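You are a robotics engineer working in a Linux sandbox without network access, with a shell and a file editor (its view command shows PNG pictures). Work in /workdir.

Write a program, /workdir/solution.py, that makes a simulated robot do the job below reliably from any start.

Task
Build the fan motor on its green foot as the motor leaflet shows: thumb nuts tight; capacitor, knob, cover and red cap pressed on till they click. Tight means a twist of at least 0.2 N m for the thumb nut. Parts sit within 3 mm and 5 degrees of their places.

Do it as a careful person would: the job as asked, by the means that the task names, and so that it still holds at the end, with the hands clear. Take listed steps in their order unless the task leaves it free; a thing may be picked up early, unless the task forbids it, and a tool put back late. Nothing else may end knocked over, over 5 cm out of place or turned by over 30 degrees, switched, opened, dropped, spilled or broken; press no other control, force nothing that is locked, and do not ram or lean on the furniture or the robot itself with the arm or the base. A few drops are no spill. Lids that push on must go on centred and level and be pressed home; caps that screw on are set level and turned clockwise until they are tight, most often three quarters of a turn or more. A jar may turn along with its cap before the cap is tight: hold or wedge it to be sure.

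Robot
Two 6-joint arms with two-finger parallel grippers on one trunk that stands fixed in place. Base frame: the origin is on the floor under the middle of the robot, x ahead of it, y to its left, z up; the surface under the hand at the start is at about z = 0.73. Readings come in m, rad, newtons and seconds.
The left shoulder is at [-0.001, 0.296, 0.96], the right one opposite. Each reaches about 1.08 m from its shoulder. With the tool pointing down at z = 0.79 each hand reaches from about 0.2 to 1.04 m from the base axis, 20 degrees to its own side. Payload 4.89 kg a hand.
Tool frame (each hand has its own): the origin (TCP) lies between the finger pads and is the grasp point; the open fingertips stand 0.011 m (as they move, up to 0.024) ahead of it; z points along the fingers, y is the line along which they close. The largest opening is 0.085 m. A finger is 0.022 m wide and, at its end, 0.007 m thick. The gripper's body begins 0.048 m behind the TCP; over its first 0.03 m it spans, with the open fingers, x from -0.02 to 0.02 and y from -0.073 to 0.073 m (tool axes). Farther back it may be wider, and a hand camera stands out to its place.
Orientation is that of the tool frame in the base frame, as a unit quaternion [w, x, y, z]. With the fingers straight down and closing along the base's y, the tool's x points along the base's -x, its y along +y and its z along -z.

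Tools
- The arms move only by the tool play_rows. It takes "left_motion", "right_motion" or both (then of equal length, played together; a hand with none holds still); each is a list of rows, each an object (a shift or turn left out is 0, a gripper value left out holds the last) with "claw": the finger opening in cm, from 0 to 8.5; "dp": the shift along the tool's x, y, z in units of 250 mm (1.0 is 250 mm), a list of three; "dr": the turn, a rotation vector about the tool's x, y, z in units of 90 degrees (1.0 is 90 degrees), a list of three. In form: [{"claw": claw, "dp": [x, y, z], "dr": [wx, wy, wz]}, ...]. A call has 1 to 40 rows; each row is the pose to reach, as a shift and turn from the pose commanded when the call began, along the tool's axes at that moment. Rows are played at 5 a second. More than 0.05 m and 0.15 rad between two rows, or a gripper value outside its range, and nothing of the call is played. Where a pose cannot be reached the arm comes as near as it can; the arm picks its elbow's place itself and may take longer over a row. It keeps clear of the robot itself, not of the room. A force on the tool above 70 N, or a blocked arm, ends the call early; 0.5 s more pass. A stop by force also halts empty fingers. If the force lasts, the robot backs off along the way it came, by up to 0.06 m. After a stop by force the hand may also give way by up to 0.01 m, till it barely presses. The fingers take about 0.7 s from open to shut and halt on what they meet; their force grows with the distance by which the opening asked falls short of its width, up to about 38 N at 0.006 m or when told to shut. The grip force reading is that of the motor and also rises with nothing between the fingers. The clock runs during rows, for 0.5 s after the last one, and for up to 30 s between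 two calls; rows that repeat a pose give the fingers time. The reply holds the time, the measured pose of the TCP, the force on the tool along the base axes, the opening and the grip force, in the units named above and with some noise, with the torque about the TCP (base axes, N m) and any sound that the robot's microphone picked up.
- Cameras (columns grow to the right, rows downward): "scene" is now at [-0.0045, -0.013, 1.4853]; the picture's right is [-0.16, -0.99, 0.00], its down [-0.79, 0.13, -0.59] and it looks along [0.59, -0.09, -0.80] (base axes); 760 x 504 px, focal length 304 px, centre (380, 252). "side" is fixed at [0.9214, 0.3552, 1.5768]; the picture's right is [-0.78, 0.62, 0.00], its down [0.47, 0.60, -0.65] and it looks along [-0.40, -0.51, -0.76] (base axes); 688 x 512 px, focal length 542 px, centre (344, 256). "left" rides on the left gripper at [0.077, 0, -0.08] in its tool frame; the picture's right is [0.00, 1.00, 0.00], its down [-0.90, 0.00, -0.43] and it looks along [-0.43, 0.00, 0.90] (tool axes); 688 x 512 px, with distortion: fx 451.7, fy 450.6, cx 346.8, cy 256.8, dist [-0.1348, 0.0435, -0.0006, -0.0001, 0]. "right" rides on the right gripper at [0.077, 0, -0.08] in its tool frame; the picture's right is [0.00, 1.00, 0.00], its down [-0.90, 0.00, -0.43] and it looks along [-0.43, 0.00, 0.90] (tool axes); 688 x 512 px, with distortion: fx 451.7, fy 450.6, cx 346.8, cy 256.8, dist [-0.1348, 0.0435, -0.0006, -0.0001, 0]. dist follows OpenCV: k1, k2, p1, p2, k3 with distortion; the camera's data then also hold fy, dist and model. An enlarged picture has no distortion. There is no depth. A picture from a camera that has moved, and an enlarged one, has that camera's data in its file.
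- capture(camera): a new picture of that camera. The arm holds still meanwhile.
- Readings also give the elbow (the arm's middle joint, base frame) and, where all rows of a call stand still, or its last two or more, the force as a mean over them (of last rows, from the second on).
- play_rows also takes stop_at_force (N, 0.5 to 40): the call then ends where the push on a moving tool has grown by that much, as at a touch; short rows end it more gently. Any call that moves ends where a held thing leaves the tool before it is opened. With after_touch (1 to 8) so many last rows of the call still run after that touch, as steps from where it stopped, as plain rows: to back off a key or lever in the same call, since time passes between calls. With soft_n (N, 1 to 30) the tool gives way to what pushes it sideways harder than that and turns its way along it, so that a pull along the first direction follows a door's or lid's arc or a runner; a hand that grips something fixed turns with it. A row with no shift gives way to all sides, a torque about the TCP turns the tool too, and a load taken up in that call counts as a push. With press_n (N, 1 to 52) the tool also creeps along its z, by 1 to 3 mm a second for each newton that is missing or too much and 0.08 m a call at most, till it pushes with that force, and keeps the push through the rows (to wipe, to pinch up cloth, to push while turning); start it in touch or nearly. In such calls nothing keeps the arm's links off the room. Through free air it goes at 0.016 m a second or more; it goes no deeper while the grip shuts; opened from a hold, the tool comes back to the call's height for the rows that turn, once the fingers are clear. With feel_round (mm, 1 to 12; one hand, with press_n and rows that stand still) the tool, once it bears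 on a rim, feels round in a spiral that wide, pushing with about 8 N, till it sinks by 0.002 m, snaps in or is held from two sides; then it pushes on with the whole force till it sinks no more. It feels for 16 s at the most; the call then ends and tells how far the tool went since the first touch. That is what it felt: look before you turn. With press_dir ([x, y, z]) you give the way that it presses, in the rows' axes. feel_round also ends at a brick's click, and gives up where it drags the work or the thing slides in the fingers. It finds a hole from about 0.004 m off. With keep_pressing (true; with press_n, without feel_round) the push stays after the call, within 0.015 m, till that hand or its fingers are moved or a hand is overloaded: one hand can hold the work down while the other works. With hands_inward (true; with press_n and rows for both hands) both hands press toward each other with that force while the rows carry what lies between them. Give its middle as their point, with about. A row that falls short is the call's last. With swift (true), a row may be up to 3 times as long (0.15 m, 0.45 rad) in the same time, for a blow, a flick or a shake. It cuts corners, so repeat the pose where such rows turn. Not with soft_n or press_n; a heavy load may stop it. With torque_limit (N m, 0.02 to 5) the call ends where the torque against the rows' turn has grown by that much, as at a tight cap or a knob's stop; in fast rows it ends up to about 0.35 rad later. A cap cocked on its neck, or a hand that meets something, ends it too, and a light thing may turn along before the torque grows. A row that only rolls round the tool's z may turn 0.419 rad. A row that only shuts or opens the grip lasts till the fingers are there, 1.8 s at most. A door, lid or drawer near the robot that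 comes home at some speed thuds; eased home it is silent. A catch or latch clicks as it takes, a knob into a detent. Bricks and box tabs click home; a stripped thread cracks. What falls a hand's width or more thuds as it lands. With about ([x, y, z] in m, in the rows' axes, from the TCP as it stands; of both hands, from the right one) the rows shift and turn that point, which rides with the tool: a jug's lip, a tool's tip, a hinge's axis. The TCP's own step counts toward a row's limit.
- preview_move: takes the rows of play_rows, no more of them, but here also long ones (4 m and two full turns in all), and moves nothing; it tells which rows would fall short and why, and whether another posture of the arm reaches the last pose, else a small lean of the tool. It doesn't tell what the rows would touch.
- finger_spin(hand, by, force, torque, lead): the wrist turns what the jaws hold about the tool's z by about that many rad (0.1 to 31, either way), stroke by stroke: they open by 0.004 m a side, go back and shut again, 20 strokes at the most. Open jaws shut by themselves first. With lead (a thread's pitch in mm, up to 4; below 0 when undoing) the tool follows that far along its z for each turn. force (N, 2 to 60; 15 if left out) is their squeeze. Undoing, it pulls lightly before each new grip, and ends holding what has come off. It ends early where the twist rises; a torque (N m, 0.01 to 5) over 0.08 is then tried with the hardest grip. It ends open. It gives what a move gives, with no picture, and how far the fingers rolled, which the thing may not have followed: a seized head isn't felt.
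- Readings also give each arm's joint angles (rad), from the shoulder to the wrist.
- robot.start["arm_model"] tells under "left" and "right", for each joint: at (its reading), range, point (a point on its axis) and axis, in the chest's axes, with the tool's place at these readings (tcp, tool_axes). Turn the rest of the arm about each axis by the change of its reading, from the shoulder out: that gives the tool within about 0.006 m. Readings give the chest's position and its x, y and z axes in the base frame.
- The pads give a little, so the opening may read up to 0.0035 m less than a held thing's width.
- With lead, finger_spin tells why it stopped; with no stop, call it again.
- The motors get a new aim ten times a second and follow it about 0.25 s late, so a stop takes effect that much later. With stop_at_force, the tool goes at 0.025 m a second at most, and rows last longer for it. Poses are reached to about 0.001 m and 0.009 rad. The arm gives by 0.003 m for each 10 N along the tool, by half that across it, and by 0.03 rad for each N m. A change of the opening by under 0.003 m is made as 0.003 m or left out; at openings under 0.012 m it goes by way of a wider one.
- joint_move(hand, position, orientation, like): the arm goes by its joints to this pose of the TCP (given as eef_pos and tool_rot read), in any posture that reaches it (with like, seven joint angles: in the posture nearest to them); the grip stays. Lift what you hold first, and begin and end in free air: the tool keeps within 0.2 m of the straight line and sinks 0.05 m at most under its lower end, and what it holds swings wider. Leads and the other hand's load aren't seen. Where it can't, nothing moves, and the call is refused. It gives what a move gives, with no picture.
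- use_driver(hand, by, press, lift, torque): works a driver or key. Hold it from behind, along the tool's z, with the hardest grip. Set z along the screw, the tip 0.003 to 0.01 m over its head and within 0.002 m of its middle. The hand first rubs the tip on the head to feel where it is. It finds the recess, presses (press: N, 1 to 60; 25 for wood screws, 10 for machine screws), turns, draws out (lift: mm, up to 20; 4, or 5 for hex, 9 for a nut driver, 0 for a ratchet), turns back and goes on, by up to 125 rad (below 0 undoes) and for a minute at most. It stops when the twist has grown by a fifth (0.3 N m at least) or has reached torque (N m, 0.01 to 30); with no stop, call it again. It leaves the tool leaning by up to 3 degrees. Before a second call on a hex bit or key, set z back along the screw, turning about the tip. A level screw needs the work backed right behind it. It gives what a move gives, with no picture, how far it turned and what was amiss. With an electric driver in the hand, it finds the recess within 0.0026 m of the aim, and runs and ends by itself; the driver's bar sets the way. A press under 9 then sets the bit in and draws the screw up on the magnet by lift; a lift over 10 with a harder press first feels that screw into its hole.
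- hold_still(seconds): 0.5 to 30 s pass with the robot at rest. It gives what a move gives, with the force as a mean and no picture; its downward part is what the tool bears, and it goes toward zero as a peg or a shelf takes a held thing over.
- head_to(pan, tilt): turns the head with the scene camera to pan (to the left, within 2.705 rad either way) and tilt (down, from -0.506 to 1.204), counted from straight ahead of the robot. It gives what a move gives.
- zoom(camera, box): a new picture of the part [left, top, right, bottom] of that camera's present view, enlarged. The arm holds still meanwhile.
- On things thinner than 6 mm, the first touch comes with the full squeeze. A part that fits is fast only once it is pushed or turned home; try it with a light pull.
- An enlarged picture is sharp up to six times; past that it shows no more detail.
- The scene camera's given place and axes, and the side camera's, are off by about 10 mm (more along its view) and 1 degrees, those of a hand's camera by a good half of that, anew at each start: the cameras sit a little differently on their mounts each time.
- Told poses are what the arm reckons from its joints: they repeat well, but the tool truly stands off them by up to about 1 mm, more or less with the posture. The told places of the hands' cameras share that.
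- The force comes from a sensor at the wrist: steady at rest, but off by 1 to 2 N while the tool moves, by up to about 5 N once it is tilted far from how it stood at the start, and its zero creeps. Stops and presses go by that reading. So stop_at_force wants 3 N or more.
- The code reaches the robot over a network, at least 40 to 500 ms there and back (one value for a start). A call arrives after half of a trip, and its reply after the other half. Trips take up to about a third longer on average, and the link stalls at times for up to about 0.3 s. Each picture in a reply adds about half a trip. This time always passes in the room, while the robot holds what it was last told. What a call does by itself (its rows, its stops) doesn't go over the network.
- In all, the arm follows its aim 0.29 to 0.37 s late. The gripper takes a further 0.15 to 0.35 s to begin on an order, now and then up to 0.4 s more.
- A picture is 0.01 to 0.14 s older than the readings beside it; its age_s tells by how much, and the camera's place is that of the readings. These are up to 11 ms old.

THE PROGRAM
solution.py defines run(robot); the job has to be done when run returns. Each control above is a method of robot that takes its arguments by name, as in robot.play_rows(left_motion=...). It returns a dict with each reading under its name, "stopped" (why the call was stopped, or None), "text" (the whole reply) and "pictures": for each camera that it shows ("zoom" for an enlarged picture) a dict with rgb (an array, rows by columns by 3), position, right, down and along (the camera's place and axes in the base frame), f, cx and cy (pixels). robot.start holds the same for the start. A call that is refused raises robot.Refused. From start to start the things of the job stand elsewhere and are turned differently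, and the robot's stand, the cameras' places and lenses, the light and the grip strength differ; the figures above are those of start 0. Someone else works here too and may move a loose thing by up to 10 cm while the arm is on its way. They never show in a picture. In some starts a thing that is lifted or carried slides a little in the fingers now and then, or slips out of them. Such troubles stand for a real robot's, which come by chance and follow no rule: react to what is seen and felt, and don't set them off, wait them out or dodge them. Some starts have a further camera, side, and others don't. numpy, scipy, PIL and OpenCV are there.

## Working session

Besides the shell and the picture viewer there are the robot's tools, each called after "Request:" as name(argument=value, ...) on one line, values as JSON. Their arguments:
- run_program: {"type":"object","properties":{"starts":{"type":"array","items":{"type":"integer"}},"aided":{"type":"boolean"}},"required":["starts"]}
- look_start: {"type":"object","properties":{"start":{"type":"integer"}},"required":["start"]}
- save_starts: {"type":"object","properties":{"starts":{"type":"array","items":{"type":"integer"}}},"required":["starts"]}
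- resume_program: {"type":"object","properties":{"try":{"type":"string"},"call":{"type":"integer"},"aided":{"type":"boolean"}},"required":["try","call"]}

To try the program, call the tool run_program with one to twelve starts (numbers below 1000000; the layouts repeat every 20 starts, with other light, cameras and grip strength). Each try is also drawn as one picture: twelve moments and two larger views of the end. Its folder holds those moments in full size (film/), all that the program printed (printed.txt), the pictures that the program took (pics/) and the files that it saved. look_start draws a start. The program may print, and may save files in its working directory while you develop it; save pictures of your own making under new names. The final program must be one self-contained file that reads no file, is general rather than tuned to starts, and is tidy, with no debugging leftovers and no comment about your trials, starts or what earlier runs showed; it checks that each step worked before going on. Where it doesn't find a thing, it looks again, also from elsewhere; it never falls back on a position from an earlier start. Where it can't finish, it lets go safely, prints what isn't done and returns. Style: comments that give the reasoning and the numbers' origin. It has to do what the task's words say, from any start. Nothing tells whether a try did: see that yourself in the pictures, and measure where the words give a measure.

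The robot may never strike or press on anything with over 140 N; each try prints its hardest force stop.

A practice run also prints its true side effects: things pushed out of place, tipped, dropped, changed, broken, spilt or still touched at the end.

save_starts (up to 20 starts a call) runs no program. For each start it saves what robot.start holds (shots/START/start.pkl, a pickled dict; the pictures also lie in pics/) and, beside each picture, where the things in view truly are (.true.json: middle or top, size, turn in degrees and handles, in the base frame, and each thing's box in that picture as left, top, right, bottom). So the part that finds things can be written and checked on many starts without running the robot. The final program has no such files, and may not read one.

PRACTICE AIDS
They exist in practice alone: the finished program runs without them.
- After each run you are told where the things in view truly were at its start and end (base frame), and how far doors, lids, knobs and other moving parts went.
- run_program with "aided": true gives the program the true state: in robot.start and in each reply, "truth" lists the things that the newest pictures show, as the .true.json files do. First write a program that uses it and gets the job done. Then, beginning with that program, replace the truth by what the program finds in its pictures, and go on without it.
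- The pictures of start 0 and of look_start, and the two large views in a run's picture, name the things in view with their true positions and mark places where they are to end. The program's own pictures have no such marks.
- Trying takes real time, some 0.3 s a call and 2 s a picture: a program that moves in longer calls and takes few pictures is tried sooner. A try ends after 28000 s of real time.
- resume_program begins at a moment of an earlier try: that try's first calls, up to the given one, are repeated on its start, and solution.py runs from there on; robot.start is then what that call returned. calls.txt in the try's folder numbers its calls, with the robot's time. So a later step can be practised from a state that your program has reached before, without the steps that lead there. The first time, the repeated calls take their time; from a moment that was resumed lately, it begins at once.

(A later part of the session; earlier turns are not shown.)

```bash
cd /workdir; cat src/10_geometry.py src/20_shape.py
```

```text
import functools
import heapq
import itertools
import math

import cv2
import numpy as np
from scipy.sparse import coo_matrix
from scipy.sparse.csgraph import connected_components
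from scipy.spatial import Delaunay, cKDTree
from scipy.spatial.transform import Rotation

# Lengths are in mm, angles in rad and forces in N; readings are converted as they come in.
X, Y, Z = np.eye(3)
PI = math.pi


# ---------------------------------------------------------------------------------------------
# Geometry
# ---------------------------------------------------------------------------------------------

def vec(*values):
    return np.array(values, float)


def first(pair):
    return pair[0]


def norm(v):
    return float(np.linalg.norm(v))


def unit(v):
    return v / np.maximum(np.linalg.norm(v, axis=-1, keepdims=True), 1e-12)


def rot(v):
    """The rotation matrix of a rotation vector."""
    return cv2.Rodrigues(np.asarray(v, float))[0]


def rotvec(R):
    return Rotation.from_matrix(R).as_rotvec()


def heading(angle):
    return vec(math.cos(angle), math.sin(angle), 0)


def turns(n):
    """n angles evenly round the circle."""
    return np.arange(n) * 2 * PI / n


def wrap(angle, period=2 * PI):
    return (angle + period / 2) % period - period / 2


def angle_between(a, b):
    return math.atan2(norm(np.cross(a, b)), float(a @ b))


def shortest_turn(a, b):
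    """The rotation vector that turns direction a into direction b by the shortest way."""
    axis = np.cross(a, b)
    return unit(axis if norm(axis) > 1e-9 else np.cross(a, vec(1, .3, .1))) * angle_between(a, b)


class Pose:
    """A frame: its axes are the columns of R, its origin is p."""

    def __init__(self, p=(0, 0, 0), R=None):
        self.p = np.array(p, float)
        self.R = np.eye(3) if R is None else R

    def __matmul__(self, other):
        return Pose(self(other.p), self.R @ other.R)

    def __call__(self, points):
        return np.asarray(points, float) @ self.R.T + self.p

    def inv(self):
        return Pose(-self.p @ self.R, self.R.T)

    def shifted(self, by):
        return Pose(self.p + by, self.R)

    def turned(self, turn, about):
        R = rot(turn)
        return Pose(about + R @ (self.p - about), R @ self.R)

    def spun(self, angle):
        """Turned about its own z."""
        return Pose(self.p, self.R @ rot(Z * angle))

    def backed(self, by):
        """Drawn back along its own z."""
        return self.shifted(-by * self.axis)

    @property
    def axis(self):
        return self.R[:, 2]

    @property
    def tilt(self):
        return angle_between(self.axis, Z)

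    @property
    def yaw(self):
        """The turn about the vertical that is left when the tilt is taken out."""
        R = rot(shortest_turn(self.axis, Z)) @ self.R
        return math.atan2(R[1, 0], R[0, 0])


def upright(p, yaw=0.):
    return Pose(p, rot(Z * yaw))


# ---------------------------------------------------------------------------------------------
# Shapes: what edges a thing shows to a camera, and what it hides
# ---------------------------------------------------------------------------------------------

class Shape:
    """A thing made of upright tubes and boxes, with points along its edges.

    An edge point is [centre of the edge's rounding, tangent, the normals of the two faces that
    meet there, radius of the rounding, length of edge that it stands for]. A wall point is
    [point on a tube's axis, radius, length]; where its outline lies depends on the view.
    """

    def __init__(self, spacing=1.5):
        self.spacing = spacing
        self.edges, self.walls = np.zeros((0, 14)), np.zeros((0, 5))
        self.tubes, self.boxes = np.zeros((0, 6)), []

    def _edge(self, centre, tangent, face1, face2, rounding, length):
        columns = np.broadcast_arrays(centre, tangent, face1, face2)
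        tail = np.tile([rounding, length], (len(centre), 1))
        self.edges = np.vstack([self.edges, np.hstack(columns + (tail,))])

    def circle(self, r, z, at=(0, 0), out=0, up=1, rounding=0., trust=1.):
        """A rim whose faces look outward/inward and up/down; with one of them 0, a painted line."""
        n = max(12, round(2 * PI * r / self.spacing))
        a = (np.arange(n) + .5) * 2 * PI / n
        radial = np.stack([np.cos(a), np.sin(a), 0 * a], 1)
        centre = vec(*at, z - up * rounding) + radial * (r - out * rounding)
        self._edge(centre, np.cross(Z, radial), radial * out if out else Z * up,
                   Z * up if up else radial * out, rounding, trust * 2 * PI * r / n)
        return self

    def line(self, a, b, face1, face2, rounding=0., trust=1.):
        n = max(2, round(norm(b - a) / self.spacing))
        centre = a + np.outer((np.arange(n) + .5) / n, b - a)
        self._edge(centre, unit(b - a), face1, face2, rounding, trust * norm(b - a) / n)
        return self

    def tube(self, r, z0, z1, bore=0., at=(0, 0), top=.4, bottom=.4, mouth=.4, trust=1.):
        """top, bottom and mouth are the roundings of its rims; None where it has no rim there."""
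        # As a solid, a well rounded tube is three steps that lie within the rounding.
        high, low = (size if size and size > 1 else 0 for size in (top, bottom))
        for inset, cut in ((0, 1), (.3, .3), (1, 0)) if high or low else ((0, 0),):
            inset *= max(high, low)
            hole = bore + inset if bore and (mouth or 0) > 1 else bore
            self.tubes = np.vstack([self.tubes, [*at, hole, r - inset, z0 + cut * low, z1 - cut * high]])
        for z, up, rounding in ((z1, 1, top), (z0, -1, bottom)):
            if rounding is not None:
                self.circle(r, z, at, 1, up, rounding, trust)
                if bore and mouth is not None:
                    self.circle(bore, z, at, -1, up, mouth, trust)
        z0, z1 = z0 + (bottom or 0), z1 - (top or 0)
        if z1 - z0 > 1:
            n = max(1, round((z1 - z0) / self.spacing))
            rows = [[*at, z0 + (i + .5) * (z1 - z0) / n, r, trust * (z1 - z0) / n] for i in range(n)]
            self.walls = np.vstack([self.walls, rows])
        return self

    def box(self, length, width, z0, z1, at=(0, 0), yaw=0., rounding=.4, trust=1., along=(0, 1, 2)):
        """along names the axes of the box whose edges count."""
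        half, centre = vec(length, width, z1 - z0) / 2, vec(*at, (z0 + z1) / 2)
        self.solid(upright(centre, yaw), half - .3 * rounding)
        axes, inner = rot(Z * yaw).T, half - rounding
        for i in along:
            j, k = (i + 1) % 3, (i + 2) % 3
            for sj, sk in itertools.product((-1, 1), repeat=2):
                middle = centre + sj * inner[j] * axes[j] + sk * inner[k] * axes[k]
                self.line(middle - inner[i] * axes[i], middle + inner[i] * axes[i],
                          sj * axes[j], sk * axes[k], rounding, trust)
        return self

    def solid(self, frame, half):
        """A box that takes up room but shows no edges."""
        self.boxes.append((frame, np.array(half, float)))
        return self

    def skin(self, spacing=2.5):
        """Points all over the surface."""
        def spread(a, b):
            return np.linspace(a, b, math.ceil((b - a) / spacing) + 1)

        points = []
        for x, y, bore, r, z0, z1 in self.tubes:
            rings = [(radius, z) for radius in spread(bore, r) for z in (z0, z1)]
            rings += [(radius, z) for radius in {bore or r, r} for z in spread(z0, z1)[1:-1]]
            for radius, z in rings:
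                a = spread(0, 2 * PI * radius) / max(radius, 1e-9)
                points.append(np.column_stack([x + radius * np.cos(a), y + radius * np.sin(a), z + 0 * a]))
        for frame, half in self.boxes:
            grid = np.stack(np.meshgrid(*(spread(-h, h) for h in half)), -1).reshape(-1, 3)
            points.append(frame(grid[np.any(abs(grid) > half - 1e-6, 1)]))
        return np.vstack(points)

    def distances(self, points):
        """How far each of the points is from the shape; below 0 inside."""
        outside = [abs((points - frame.p) @ frame.R) - half for frame, half in self.boxes]
        for x, y, bore, r, z0, z1 in self.tubes:
            radius = np.hypot(points[:, 0] - x, points[:, 1] - y)
            outside.append(np.column_stack([np.maximum(radius - r, bore - radius) if bore else radius - r,
                                            abs(points[:, 2] - (z0 + z1) / 2) - (z1 - z0) / 2]))
        return np.min([np.linalg.norm(np.maximum(d, 0), axis=1) + np.minimum(d.max(1), 0) for d in outside], 0)

    def outline(self, eye, every=1):
        """Points, tangents and weights of the edges that face an eye given in the shape's frame."""
        e = self.edges[::every]
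        sight = unit(eye - e[:, :3])
        a, b = np.sum(e[:, 6:9] * sight, 1), np.sum(e[:, 9:12] * sight, 1)
        crease = np.minimum(a, b) > 0
        normal = unit(np.where(crease[:, None], e[:, 6:9] + e[:, 9:12],
                               abs(b)[:, None] * e[:, 6:9] + abs(a)[:, None] * e[:, 9:12]))
        # Between two lit faces a rounding shows anywhere on its width, or not at all.
        weight = e[:, 13] * np.where(crease, 1 / (1 + (e[:, 12] / .5) ** 2), 1)
        keep = (np.maximum(a, b) > .05) & ~(crease & (e[:, 12] > 1.3))
        points, tangents = [(e[:, :3] + e[:, 12:13] * normal)[keep]], [e[keep, 3:6]]
        weights = [weight[keep]]
        w = self.walls[::every]
        toward = (eye - w[:, :3]) * [1, 1, 0]
        cosine = w[:, 3:4] / np.maximum(np.linalg.norm(toward, axis=1, keepdims=True), 1e-9)
        keep = cosine[:, 0] < .9
        w, toward, cosine = w[keep], unit(toward[keep]), cosine[keep]
        for side in (-1, 1):
            normal = toward * cosine + side * np.cross(Z, toward) * np.sqrt(1 - cosine ** 2)
            points.append(w[:, :3] + w[:, 3:4] * normal)
            tangents.append(np.tile(Z, (len(w), 1)))
            weights.append(w[:, 4])
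        return np.vstack(points), np.vstack(tangents), np.concatenate(weights) * every

    def hides(self, points, eye, shrink):
        """Which points the shape, made smaller all round by shrink, hides from the eye."""
        ray = eye - points + 1e-9
        hidden = np.zeros(len(points), bool)
        if len(self.tubes):
            cx, cy, bore, r, z0, z1 = self.tubes.T[:, :, None]
            px, py = points[:, 0] - cx, points[:, 1] - cy
            a = ray[:, 0] ** 2 + ray[:, 1] ** 2
            b, c = px * ray[:, 0] + py * ray[:, 1], px ** 2 + py ** 2
            root = np.sqrt(np.maximum(b * b - a * (c - (r - shrink) ** 2), 0))
            low, high = (z0 + shrink - points[:, 2]) / ray[:, 2], (z1 - shrink - points[:, 2]) / ray[:, 2]
            t0 = np.maximum(np.maximum((-b - root) / a, np.minimum(low, high)), 0)
            t1 = np.minimum(np.minimum((-b + root) / a, np.maximum(low, high)), 1)
            widest = np.maximum(a * t0 ** 2 + 2 * b * t0, a * t1 ** 2 + 2 * b * t1) + c
            hidden |= np.any((t1 > t0) & (widest > np.where(bore > 0, (bore + shrink) ** 2, -1)), 0)
        for frame, half in self.boxes:
            p, d = (points - frame.p) @ frame.R, ray @ frame.R + 1e-9
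            low, high = (shrink - half - p) / d, (half - shrink - p) / d
            hidden |= (np.minimum(np.maximum(low, high).min(1), 1)
                       > np.maximum(np.minimum(low, high).max(1), 0))
        return hidden


class Assembly:
    """Shapes at poses in one frame, which move and are seen as one shape."""

    def __init__(self, parts):
        self.parts = parts

    def outline(self, eye, every=1):
        found = []
        for shape, pose in self.parts:
            points, tangents, weights = shape.outline(pose.inv()(eye), every)
            found.append((pose(points), tangents @ pose.R.T, weights))
        return [np.concatenate(column) for column in zip(*found)]

    def hides(self, points, eye, shrink):
        hidden = np.zeros(len(points), bool)
        for shape, pose in self.parts:
            hidden[~hidden] = shape.hides(pose.inv()(points[~hidden]), pose.inv()(eye), shrink)
        return hidden
```

```bash
cd /workdir; cat src/30_parts.py
```

```text
# ---------------------------------------------------------------------------------------------
# The kit, as measured in close pictures. Each part's frame has its origin under the part's axis
# and z up as it is built in. The foot's origin is under the motor's axis, with -y toward the knob.
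# ---------------------------------------------------------------------------------------------

TABLE = 730.
DIAGONALS = [heading(PI / 4 + k * PI / 2)[:2] for k in range(4)]
STUDS = [46.85 * d for d in DIAGONALS]
RING, SPINDLE, FRAME = (28, -74.2), (28.1, -122.4), (-26.25, -98.3)
PLATE, STUD_TOP = 16., 113.4


def foot_shape():
    shape = Shape(2.).box(109.8, 199.6, .5, PLATE, (0, -44.55), rounding=4.)
    for at in STUDS:
        shape.tube(6.97, PLATE, 25, at=at, bottom=0).tube(2.75, 25, 96.4, at=at, top=None, bottom=None)
        shape.tube(2.95, 96.4, STUD_TOP, at=at, top=1.2, bottom=0, trust=2.)
    shape.tube(16.5, PLATE, 27.8, 12.75, RING, bottom=0, mouth=.8)
    shape.tube(9, PLATE, 21, at=SPINDLE, bottom=0).tube(2.9, 21, 33.7, at=SPINDLE, top=1., bottom=0)
    for side in (-1, 1):
        shape.box(2.9, 37.2, PLATE, 21.8, FRAME + vec(side * 11.1, 0), along=(1,))
        shape.box(25.1, 2.9, PLATE, 21.8, FRAME + vec(0, side * 20.05))
    return shape


def shield_shape(height, spokes):
    """The ring, ears and spokes that both end shields have."""
    shape = Shape().tube(42, 0, height, 38.6)
    for k, d in enumerate(DIAGONALS):
        shape.tube(7.2, 0, height, 3.55, STUDS[k])
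        shape.box(19, 10, *spokes, 29.5 * d, PI / 4 + k * PI / 2, along=(0,))
    return shape


def stator_shape():
    shape = Shape().tube(40.6, 11.5, 29.6, 22.8)
    shape.tube(36.7, 27, 41.3, 25.3, top=3.5, mouth=3.5, bottom=None, trust=.5)
    shape.tube(36.7, 0, 14, 25.3, top=None, mouth=3.5, bottom=3.5, trust=.5)
    for at in STUDS:
        shape.tube(7.1, 11.5, 29.6, 3.65, at)
    return shape


def rotor_shape():
    # The bright shaft's sides are faint, and any straight edge looks like them.
    shape = Shape().tube(5.9, 50.6, 118, top=None, bottom=None, trust=.4).tube(5.9, 118, 125, top=1.5, bottom=None)
    shape.tube(21.76, 28, 44.8).tube(20, 44.8, 48.3, 13, bottom=None).tube(20, 24.5, 28, 13, top=None, mouth=None)
    shape.tube(8.6, 44.8, 50.6, bottom=None).tube(8.6, 19.3, 28, top=None, trust=.3)
    return shape.tube(5.9, 0, 19.3, top=None, bottom=1.)


def bearing_shape():
    shape = Shape(1.).tube(15.94, 0, 10, 6.47)
    for r in (13.06, 9.34):
        shape.circle(r, 10).circle(r, 0, up=-1)
    return shape


def terminal_shape():
    shape = Shape(1.).box(36.2, 18.1, 0, 15.5, rounding=.6)
    for at in itertools.product((-12, 0, 12), (-4.5, 4.5)):
        shape.circle(2.67, 15.8, at)
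    return shape


def cover_shape():
    shape = Shape(1.).solid(Pose((0, 0, 10.6)), (24.7, 15.7, 10.2))
    for a, b in itertools.product((-1, 1), repeat=2):
        shape.line(vec(22.45 * a, 13.4 * b, 0), vec(22.45 * a, 13.4 * b, 20), a * X, b * Y, 2.9)
        z, r = (20.1, 1.1) if b > 0 else (.2, .2)
        shape.line(vec(-23, a * (16.3 - r), z), vec(23, a * (16.3 - r), z), a * Y, b * Z, r)
        shape.line(vec(a * (25.35 - r), -14, z), vec(a * (25.35 - r), 14, z), a * X, b * Z, r)
    return shape


def fan_shape():
    shape = Shape().tube(13, 0, 20, 6.1, trust=2.)
    # Half of a twisted blade's outline: out from the axis, across, and up from its middle.
    half = vec((12, 5, 5.3), (40, 18.7, 5.8), (50.8, 18.8, 4.6), (59.7, 9.3, 2))
    corners = np.vstack([half * [1, -1, -1], [60.4, 0, 0], half[::-1]])
    for k in range(5):
        blade = upright((0, 0, 10.3), k * 2 * PI / 5)
        for a, b in zip(blade(corners), blade(corners[1:])):
            shape.line(a, b, Z, Z, trust=.5).line(a, b, -Z, -Z, trust=.5)
        for out, length, width, pitch in ((17, 4, 7, .65), (27, 6, 10, .42), (44, 11, 14, .27)):
            shape.solid(blade @ Pose((out, 0, 0), rot(X * pitch)), (length, width, .3))
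    return shape


class Kind:
    """A kind of part and how it can be held.

    colour: its mean shades (see shades) less those of the table's wood.
    width, band: the width that the fingers shut on, and between which heights it has it.
    tips: heights on the part for the fingertips, the best first.
    period: the turn about its axis after which it is the same again, 0 if it is round.
    sides: the directions, counted from its y, along which the fingers may shut.
    room: the gap between each open finger and the part.
    plain: it is the same upside down.
    shows: the share of its edges that pictures show (see support); dark and rounded parts show fewer.
    """

    def __init__(self, name, shape, colour, width, band, tips, period=0., sides=turns(24), room=5., plain=False,
                 shows=.68):
        self.name, self.shape, self.colour = name, shape, vec(*colour)
        self.width, self.band, self.tips = width, band, tips
        self.period, self.sides, self.plain, self.shows = period, sides, plain, shows
        self.wide = min(width + 2 * room, 85)
        self.skin = shape.skin()
        self.height = self.skin[:, 2].max()
        self.girth = abs(self.skin[:, 1]).max()
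        self.middle = vec(0, 0, self.height / 2)
        self.radius = float(np.linalg.norm(self.skin - self.middle, axis=1).max())
        self.flip = Pose(2 * self.middle, rot(X * PI))

    def bottom(self, pose):
        return pose(self.skin)[:, 2].min()


FOOT = foot_shape()
FOOT_SKIN = FOOT.skin()
# The shields are as wide as the open hand, so they are taken by their hubs.
BLACK = Kind('black end shield', shield_shape(24, (0, 5)).tube(20.45, 5, 10, 16.5, mouth=.8, bottom=None)
             .tube(20.45, 0, 5, 7, top=.2), (-.82, -.04, -.12), 40.9, (0, 10), (3,), PI / 2, turns(4), 1.6, shows=.55)
# The silver shield's boss is held best across eight flats.
SILVER = Kind('silver end shield', shield_shape(32, (29, 32)).tube(20.56, 21, 32, 7, mouth=None)
              .tube(12.9, 32, 42, 6.9, bottom=None), (-.31, -.06, -.15), 25.8, (32, 42), (33.5,), PI / 2,
              turns(8) + PI / 8)
STATOR = Kind('stator', stator_shape(), (-.51, .08, .02), 81.2, (11.5, 29.6), (15, 20), PI / 2, turns(4), 1.9, True,
              shows=.49)
ROTOR = Kind('rotor', rotor_shape(), (-.32, -.05, -.13), 11.8, (58, 125), (68, 80, 92), room=7., shows=.63)
BEARING = Kind('bearing', bearing_shape(), (-.13, .03, -.08), 31.9, (0, 10), (2.5, 5.5), plain=True, shows=.74)
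SLEEVE = Kind('sleeve', Shape(1.).tube(9.8, 0, 10.5, 6.55), (-.34, .07, .28), 19.6, (0, 10.5), (3, 5.5), plain=True)
NUT = Kind('thumb nut', Shape(1.).tube(12.26, 4.2, 14, 3.52).tube(7, 0, 4.2, 3.52, top=None, trust=.3),
           (-.34, .07, .32), 24.5, (4.2, 14), (6,), shows=.65)
KNOB = Kind('knob', Shape(1.).tube(12.2, 0, 13.1, top=.2).tube(11.8, 11, 15, top=1.8, bottom=None),
            (-.58, -.04, -.12), 24.4, (0, 13), (3, 6))
CAPACITOR = Kind('capacitor', Shape(1.).tube(12.55, 0, 52.2, top=2., bottom=2.).circle(12.55, 24.2, out=1, up=0)
                 .circle(12.55, 40, out=1, up=0), (.09, -.11, -.24), 25.1, (18, 50), (26, 33), shows=.78)
TERMINAL = Kind('terminal block', terminal_shape(), (.25, -.06, -.11), 18.1, (0, 15.5), (8,), PI, turns(2), shows=.72)
COVER = Kind('cover', cover_shape(), (-.22, .07, .46), 32.6, (0, 20), (8, 13), PI, turns(2), shows=.78)
COLLAR = Kind('collar', Shape(1.).tube(15.1, 0, 7.6, 6.37), (.31, -.08, -.19), 30.2, (0, 7.6), (2,), plain=True,
              shows=.74)
FAN = Kind('fan', fan_shape(), (-.07, -.38, -.54), 26, (15.6, 20), (16,), 2 * PI / 5, plain=True)
CAP = Kind('red cap', Shape(1.).tube(11.05, 0, 12, top=2.4), (-.24, .39, .13), 22.1, (0, 9.6), (2.5,))


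class Step:
    """One part to build in.

    seat: its place in the foot's frame. entry: how far above that it first meets its mate, which
    is the foot or a part built in before.
    """

    def __init__(self, kind, z, entry, mate=None, at=(0, 0), yaw=0., finish=None):
        self.kind, self.seat, self.entry = kind, upright((*at, z), yaw), entry - z
        self.mate, self.finish, self.thing = mate, finish, None


SHAFT_TOP = 147.
# The leaflet's order. Each height is the sum of the parts underneath. The nuts go on crosswise.
STEPS = [
    Step(BLACK, 25.6, STUD_TOP),
    Step(BEARING, 31.2, 35.6, BLACK),
    Step(STATOR, 38.1, STUD_TOP - 11.5),
    Step(ROTOR, 22., 51., STATOR),
    Step(SLEEVE, 74., SHAFT_TOP, ROTOR),
    Step(BEARING, 84.3, SHAFT_TOP, ROTOR),
    Step(SILVER, 67.8, SHAFT_TOP - 21, ROTOR),
    *(Step(NUT, 100., STUD_TOP, at=STUDS[k], finish='screw') for k in (0, 2, 1, 3)),
    Step(KNOB, 21., 33.7, at=SPINDLE, finish='click'),
    Step(CAPACITOR, PLATE, 27.8, at=RING, finish='click'),
    Step(TERMINAL, PLATE, 21.8, at=FRAME, yaw=PI / 2),
    Step(COVER, PLATE, 32., at=FRAME, yaw=PI / 2, finish='click'),
    Step(COLLAR, 110., SHAFT_TOP, ROTOR),
    Step(FAN, 118., SHAFT_TOP, ROTOR, yaw=-PI / 2),
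    Step(CAP, 138., SHAFT_TOP, ROTOR, finish='click'),
]
```

```bash
cd /workdir; cat src/40_vision.py src/50_arm.py
```

```text
# ---------------------------------------------------------------------------------------------
# Pictures, and fitting shapes to them
# ---------------------------------------------------------------------------------------------

class View:
    """An undistorted picture, its camera's frame (right, down, along) and what stands in the way."""

    def __init__(self, rgb, camera, f, centre, blockers=(), arm=None):
        self.rgb, self.camera, self.f, self.centre = rgb, camera, f, np.array(centre, float)
        self.blockers, self.arm = list(blockers), arm
        self.size = vec(rgb.shape[1], rgb.shape[0])
        self._slopes, self._clear = {}, {}

    def crop(self, at, radius):
        """The part of the view round a ball, or None if the ball's middle is out of view."""
        pixel, depth = self.project(at)
        if depth < 30 or not self.inside(pixel):
            return None
        half = 1.3 * radius * self.f / depth + 8
        (left, top), (right, bottom) = np.maximum(pixel - half, 0).astype(int), (pixel + half).astype(int)
        part = View(self.rgb[top:bottom, left:right], self.camera, self.f, self.centre - (left, top),
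                    self.blockers, self.arm)
        part.clear = self.clear
        return part

    def project(self, points):
        """Pixels and depths of points."""
        local = self.camera.inv()(points)
        depth = np.maximum(local[..., 2], 1)
        return local[..., :2] / depth[..., None] * self.f + self.centre, depth

    def ray(self, pixel):
        return self.camera.R @ vec(*(np.asarray(pixel) - self.centre) / self.f, 1)

    def locate(self, pixel, z):
        ray = self.ray(pixel)
        return self.camera.p + ray * (z - self.camera.p[2]) / ray[2]

    def inside(self, pixels, margin=3):
        return np.all((pixels > margin) & (pixels < self.size - 1 - margin), -1)

    def free(self):
        """1 where the picture shows the room, 0 where it shows the fingers."""
        mask = np.ones(self.rgb.shape[:2], np.float32)
        corners = vec(*itertools.product((-1, 1), repeat=3))
        for shape, pose in self.blockers:
            for frame, half in shape.boxes:
                pixels = np.clip(self.project(pose(frame(corners * (half + 2))))[0], -9999, 9999)
                cv2.fillConvexPoly(mask, cv2.convexHull(pixels.astype(np.int32)), 0)
        return mask

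    def gradients(self, level):
        """Colour slopes, across and down, of the picture halved level times."""
        image = self.rgb.astype(np.float32)
        for _ in range(level):
            image = cv2.pyrDown(image)
        image = cv2.GaussianBlur(image, (0, 0), .8 if level == 0 else .5)
        return [cv2.Sobel(image, cv2.CV_32F, *d, scale=1 / 8) for d in ((1, 0), (0, 1))]

    def clear(self, level):
        """The slope of an edge that just stands clear of the picture's grain."""
        if level not in self._clear:
            gx, gy = (g[::3, ::3] for g in self.gradients(level))
            self._clear[level] = np.float32(1.5 + 2 * np.median(np.sqrt(np.sum(gx ** 2 + gy ** 2, 2))))
        return self._clear[level]

    def slopes(self, level):
        """In 256ths of the clear slope; whole numbers take half the memory."""
        if level not in self._slopes:
            self._slopes[level] = [np.int16(g * (256 / self.clear(level))) for g in self.gradients(level)]
        return self._slopes[level]

    def shed(self):
        self._slopes.clear()

    def edges(self, shape, pose, blockers=(), every=1):
        """The visible edge points of a shape: places, pixels, normals in the picture, depths, weights."""
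        eye = pose.inv()(self.camera.p)
        points, tangents, weights = shape.outline(eye, every)
        keep = ~shape.hides(points, eye, .3)
        points, tangents, weights = pose(points[keep]), tangents[keep] @ pose.R.T, weights[keep]
        pixels, depth = self.project(points)
        step = self.project(points + .1 * tangents)[0] - pixels
        # An edge that runs toward the camera shows only part of its length.
        weights = weights * np.minimum(np.linalg.norm(step, axis=1) * depth / self.f / .1, 1)
        keep = self.inside(pixels) & (depth > 20)
        for other, where in [*self.blockers, *blockers]:
            if where is not pose:
                back = where.inv()
                keep[keep] = ~other.hides(back(points[keep]), back(self.camera.p), -.2)
        normals = unit(step[:, ::-1] * [1, -1])
        return points[keep], pixels[keep], normals[keep], depth[keep], weights[keep]

    def response(self, level, pixels, normals):
        """At pixels (n, k, 2): the colour slope across edges, and how much it looks like such an edge."""
        at = (pixels / 2 ** level).astype(np.float32)
        gx, gy = (cv2.remap(g, at, None, cv2.INTER_LINEAR) / np.float32(256) for g in self.slopes(level))
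        nx, ny = normals.astype(np.float32).T[:, :, None, None]
        across = np.einsum('nkc,nkc->nk', *[gx * nx + gy * ny] * 2)
        total = np.einsum('nkc,nkc->nk', gx, gx) + np.einsum('nkc,nkc->nk', gy, gy) + 1e-6
        return np.sqrt(across), across / (across + 1) * (across / total) ** 4

    def match(self, shape, pose, reach, blockers=(), every=1):
        """Looks up to reach mm to both sides of each edge point for the edge in the picture.

        Gives the points, the directions in space in which they should move, how far, the
        weights of the points and the quality of what was found (0 to 1).
        """
        points, pixels, normals, depth, weights = self.edges(shape, pose, blockers, every)
        if len(points) < 4:
            return None
        span = max(reach * self.f / np.median(depth), 2.)
        level = int(np.clip(math.log2(span / 3.5), 0, 4))
        offsets = np.linspace(-1.15, 1.15, 21) * span
        slope, quality = self.response(level, pixels[:, None] + offsets[:, None] * normals[:, None], normals)
        peak = (slope[:, 1:-1] >= slope[:, :-2]) & (slope[:, 1:-1] > slope[:, 2:])
        merit = peak * (quality * slope ** .4 * np.exp(-1.5 * (offsets / span) ** 2))[:, 1:-1]
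        row, best = np.arange(len(points)), merit.argmax(1) + 1
        left, middle, right = slope[row, best - 1], slope[row, best], slope[row, best + 1]
        between = np.clip((left - right) / 2 / np.minimum(left - 2 * middle + right, -1e-6), -.5, .5)
        miss = (offsets[best] + between * (offsets[1] - offsets[0])) * depth / self.f
        slant = np.sum(normals * (pixels - self.centre), 1) / self.f
        directions = np.column_stack([normals, -slant]) @ self.camera.R.T
        return points, directions, miss, weights, quality[row, best] * peak[row, best - 1]


def stiffness(shift, turn, frame=None):
    """The weight of a belief about a pose, from its spreads along and about the frame's axes."""
    R = np.eye(3) if frame is None else frame
    weight = np.zeros((6, 6))
    for block, spread in ((slice(0, 3), shift), (slice(3, 6), turn)):
        weight[block, block] = R @ np.diag(np.ones(3) / np.square(spread)) @ R.T
    return weight


# Edges stand about 0.15 mm off the model (facets, light on roundings), alike over some 8 mm.
EDGE_WEIGHT = 1 / (8 * .15 ** 2)


def robust_solve(J, miss, weight, reach, prior, pull):
    """Least squares for J @ step = miss that ignores stray edges; prior ties step to pull."""
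    step = np.zeros(J.shape[1])
    for width in (1., .6, .4, .3):
        w = weight / (1 + ((miss - J @ step) / max(width * reach, .15)) ** 2) ** 2
        # A coarse stage knows less than a fine one.
        w = w * EDGE_WEIGHT / max(1., reach) ** 2
        step = np.linalg.solve((J.T * w) @ J + prior, (J.T * w) @ miss + prior @ pull)
    return step


def fit(shape, pose, views, prior, reaches, blockers=(), anchor=None, pivot=(0, 0, 0), every=1):
    """Moves the pose till the shape's edges lie on those of the views.

    prior (see stiffness) ties the shape's point pivot and its axes to the pose anchor.
    """
    anchor = anchor or pose
    for reach in reaches:
        found = [m for m in (v.match(shape, pose, reach, blockers, every) for v in views) if m]
        if not found:
            break
        points, directions, miss, weights, quality = (np.concatenate(c) for c in zip(*found))
        centre = pose(pivot)
        J = np.hstack([directions, np.cross(points - centre, directions)])
        pull = np.concatenate([anchor(pivot) - centre, rotvec(anchor.R @ pose.R.T)])
        step = robust_solve(J, miss, weights * quality, reach, prior, pull)
        pose = pose.turned(step[3:], centre).shifted(step[:3])
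    return pose


def support(shape, pose, views, blockers=(), reach=.6):
    """The share of the shape's visible edges that the views show where the pose puts them."""
    shown, length = 0., 0.
    for view in views:
        found = view.match(shape, pose, reach, blockers)
        if found:
            _, _, miss, weights, quality = found
            tolerance = max(.7 * reach, 1.2 * norm(pose.p - view.camera.p) / view.f)
            shown += np.sum(weights * quality * np.exp(-(miss / tolerance) ** 2))
            length += np.sum(weights)
    # A few mm of edge match anything.
    return shown / (length + 10)


# ---------------------------------------------------------------------------------------------
# The hands and arms
# ---------------------------------------------------------------------------------------------

DOWN = np.diag([-1., 1, -1])
CAMERA = Pose((77, 0, -80), np.column_stack([Y, vec(-.9026, 0, -.4305), vec(-.4305, 0, .9026)]))


def fingertip(opening):
    """How far the tips are ahead of the TCP: the fingers swing on links of 57.15 mm."""
    return math.sqrt(57.15 ** 2 - (opening / 2 - 5.4) ** 2) - 32.45


@functools.lru_cache(None)
def hand_shape(opening, body=True):
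    """The fingers in the tool's frame at an opening in whole mm; with body, also palm, camera and wrist."""
    shape, tip, pad = Shape(), fingertip(opening), opening / 2
    for side in (-1, 1):
        shape.solid(Pose((0, side * (pad + 3.4), tip - 19)), (11, 3.4, 19))
        shape.solid(Pose((0, side * (pad + 10), tip - 24)), (11, 3.4, 18.6))
        # The joints of the linkage: two on the finger, the knuckle, and one on the body.
        inner, outer = vec(0, pad + 7.8, tip - 44.7), vec(0, pad + 25.7, tip - 51.2)
        knuckle = vec(0, 62 - .1 * (85 - opening) * (1 - opening / 42), -92 + .3 * (85 - opening))
        for a, b, wide in ((inner, outer, 14), (outer, knuckle, 14), (inner, vec(0, 12.7, -76.6), 19.5)):
            a, b = a * [1, side, 1], b * [1, side, 1]
            shape.solid(Pose((a + b) / 2, rot(shortest_turn(Z, unit(a - b)))), (wide, 6, norm(a - b) / 2 + 4))
    if not body:
        return shape
    shape.solid(Pose((0, 0, -55)), (20, 22, 7)).solid(Pose((0, 0, -77)), (20, 50, 15))
    shape.solid(Pose((-45, 0, -100)), (12, 18, 20)).solid(Pose((62, 0, -106)), (25, 10, 12))
    shape.solid(CAMERA @ Pose((0, 0, -17)), (22, 17, 16))
    return shape.tube(39, -190, -84, top=None, bottom=None).tube(55, -320, -190, top=None, bottom=None)


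@functools.lru_cache(None)
def hand_skin(opening):
    return hand_shape(opening).skin(20)


def pad_faces():
    """The grey sides of the wide open pads, which the hand's camera always has in view."""
    shape = Shape(1.)
    for side in (-1, 1):
        corners = vec((10.8, 44.2, 7.3), (10.8, 49.3, 7.3), (10.8, 49.3, -26.9), (10.8, 44.2, -26.9)) * [1, side, 1]
        for a, b in zip(corners, np.roll(corners, 1, 0)):
            shape.line(a, b, X, X)
    return shape


PADS = pad_faces()


def told_camera(shot):
    u, _, vt = np.linalg.svd(np.column_stack([shot['right'], shot['down'], shot['along']]))
    return Pose(1000 * np.asarray(shot['position']), u @ vt)


def lean_and_yaw(R):
    """Splits a tool's orientation into a lean from straight down and a turn about the vertical."""
    lean = shortest_turn(Z, -R[:, 2])
    return lean, Pose(R=R @ DOWN).yaw


class Arm:
    """One arm with its gripper and camera.

    aim is the commanded pose and pose the measured one. Both are shifted by bias, which makes
    the two arms agree on where the foot is. mount is the error of the camera's told place.
    load is the part in the fingers, and held its pose in the tool's frame.
    """

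    def __init__(self, robot, side):
        self.robot, self.side, self.sign = robot, side, 1 if side == 'left' else -1
        self.base, self.rest = vec(60, 420 * self.sign, 960), Pose((420, 520 * self.sign, 1150), DOWN)
        self.bias, self.mount, self.wood = np.zeros(3), Pose(), None
        self.load, self.held, self.clicks = None, None, 0
        self.read(robot.start)
        self.aim = self.pose
        shot = robot.start['pictures'][side]
        self.lens, self.focal = self.pose.inv() @ told_camera(shot), shot['f']

    def read(self, reply):
        w, x, y, z = reply[self.side + '_tool_rot']
        self.pose = Pose(1000 * vec(*reply[self.side + '_eef_pos']) + self.bias,
                         Rotation.from_quat([x, y, z, w]).as_matrix())
        self.force = vec(*reply[self.side + '_wrist_force'])
        self.torque = vec(*reply[self.side + '_torque'])
        self.opening = min(1000 * reply[self.side + '_grip_width'], 85)
        self.stopped, self.text = reply.get('stopped'), reply.get('text', '')
        self.clicks += any(line.startswith('heard') and ('snap' in line or 'click' in line)
                           for line in self.text.splitlines())

    def wrist(self, tool):
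        """The middles of the wrist's two joints and the forearm's end, with sizes from the arm's model."""
        last = tool.p - 242 * tool.axis
        out = (last - self.base) * [1, 1, 0]
        # The wrist stands 134 mm beside the upright plane in which the arm bends.
        side = heading(math.atan2(out[1], out[0]) + self.sign * math.asin(134 / max(norm(out), 134)) + PI / 2)
        middle = last - 100 * unit(np.cross(tool.axis, side))
        return np.array([last, middle, middle + 127 * self.sign * side])

    def twist(self, tool):
        """The last joint's angle, which can't pass 3.05 rad either way."""
        last, middle, _ = self.wrist(tool)
        x, y, _ = (last - middle) @ tool.R
        return math.atan2(-y, -x)

    def strain(self, tool):
        """How awkward a pose is for the arm; infinite where it is too far, too near or too twisted."""
        last, _, end = self.wrist(tool)
        stretch, twist = norm(end - self.base), self.twist(tool)
        # Upper arm and forearm are 817 mm together; within 275 mm the hand meets the shoulder.
        if stretch > 808 or norm((last - self.base)[:2]) < 275 or abs(twist) > 2.85:
            return math.inf
        return .05 * twist ** 2 + (max(abs(stretch - 520) - 130, 0) / 200) ** 2

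    def path(self, start, goal, stride=45., swing=.13):
        """Poses along a straight line, turning the way that keeps the last joint in its range."""
        (lean0, yaw0), (lean1, yaw1) = lean_and_yaw(start.R), lean_and_yaw(goal.R)
        turn = self.twist(goal) - self.twist(start)
        turn += wrap(yaw1 - yaw0 - turn)
        n = math.ceil(max(norm(goal.p - start.p) / stride, math.hypot(norm(lean1 - lean0), turn) / swing, 1))
        return [Pose(start.p + t * (goal.p - start.p),
                     rot(lean0 + t * (lean1 - lean0)) @ rot(Z * (yaw0 + t * turn)) @ DOWN)
                for t in np.arange(1, n + 1) / n]

    def route(self, goals, **pace):
        return [pose for a, b in zip([self.aim, *goals], goals) for pose in self.path(a, b, **pace)]

    def rows(self, poses):
        steps = [self.aim.inv() @ pose for pose in poses]
        return [{'dp': (step.p / 250).tolist(), 'dr': (rotvec(step.R) / (PI / 2)).tolist()} for step in steps]

    def reaches(self, goals):
        rows = self.rows(self.route(goals, stride=400., swing=1.))
        return 'fall short' not in self.robot.preview_move(**{self.side + '_motion': rows})['text']

    def play(self, poses, opening=None, **options):
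        """Plays the poses, in as many calls as they need; False if it was stopped or fell short."""
        while poses:
            # A row's turn counts from the call's start, so a call stays under half a turn.
            part = list(itertools.takewhile(lambda pose: norm(rotvec(self.aim.R.T @ pose.R)) < 2.9, poses[:40]))
            poses, rows = poses[len(part):], self.rows(part)
            if opening is not None:
                rows = [{**row, 'claw': float(np.clip(opening, 0, 85)) / 10} for row in rows]
            self.read(self.robot.play_rows(**{self.side + '_motion': rows}, **options))
            if 'out of reach' in self.text or 'now the measured' in self.text:
                self.aim = self.pose
                return False
            if self.stopped:
                # The commanded pose stays on the rows' line, as far along as the tool got.
                way = [self.aim, *(pose for a, b in zip([self.aim, *part], part) for pose in self.path(a, b, .2, .003))]
                self.aim = min(way, key=lambda pose: norm(pose.p - self.pose.p) + 30 * norm(pose.R - self.pose.R))
                return False
            self.aim = part[-1]
        return True

    def move(self, *goals, opening=None, rest=1, stride=45., swing=.13, **options):
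        poses = self.route(goals, stride=stride, swing=swing)
        return self.play(poses + poses[-1:] * rest, opening, **options)

    def toward(self, goal):
        """The aim that makes the measured pose come to goal, if its error stays as it is."""
        return Pose(self.aim.p + goal.p - self.pose.p, goal.R @ self.pose.R.T @ self.aim.R)

    def feel(self, goal, force=6.):
        """Moves slowly to a pose; False if the hand met something on the way."""
        return self.move(self.toward(goal), stop_at_force=force)

    def roll(self, angle, sink=0., rest=0, **options):
        """Turns the hand clockwise, seen from behind, while it sinks along its fingers."""
        n = math.ceil(abs(angle) / .4 + 1e-6)
        poses = [self.aim.spun(t * angle).backed(-t * sink) for t in np.arange(1, n + 1) / n]
        return self.play(poses + poses[-1:] * rest, **options)

    def grip(self, opening):
        self.play([self.aim] * 2, opening)

    def look(self, at=None, radius=None):
        """A picture; enlarged to a ball about a point, if one is given."""
        size = vec(688, 512)
        low, high = 0 * size, size
        if at is not None:
            local = (self.pose @ self.lens @ self.mount).inv()(at)
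            depth = max(local[2], 30)
            slope = local[:2] / depth
            half = np.clip(self.focal * radius / depth / size[1], 1 / 12, .5) * size
            # The box is given in the raw picture, which has barrel distortion.
            middle = np.clip(size / 2 + self.focal * slope * (1 - .12 * min(slope @ slope, 1)), half, size - half)
            low, high = middle - half, middle + half
        shot = self.robot.zoom(camera=self.side, box=[int(v) for v in (*low, *high)])['pictures']['zoom']
        view = View(shot['rgb'], None, shot['f'], (shot['cx'] - .5, shot['cy'] - .5), arm=self)
        view.told, view.opening = told_camera(shot), self.opening
        self.place(view)
        self.pose = view.tool
        return view

    def place(self, view):
        """Sets a view's camera and the fingers in it, by what is now known of the arm's errors."""
        told = view.told.shifted(self.bias)
        view.camera, view.tool = told @ self.mount, told @ self.lens.inv()
        view.blockers = [(hand_shape(round(view.opening), False), view.tool)]
```

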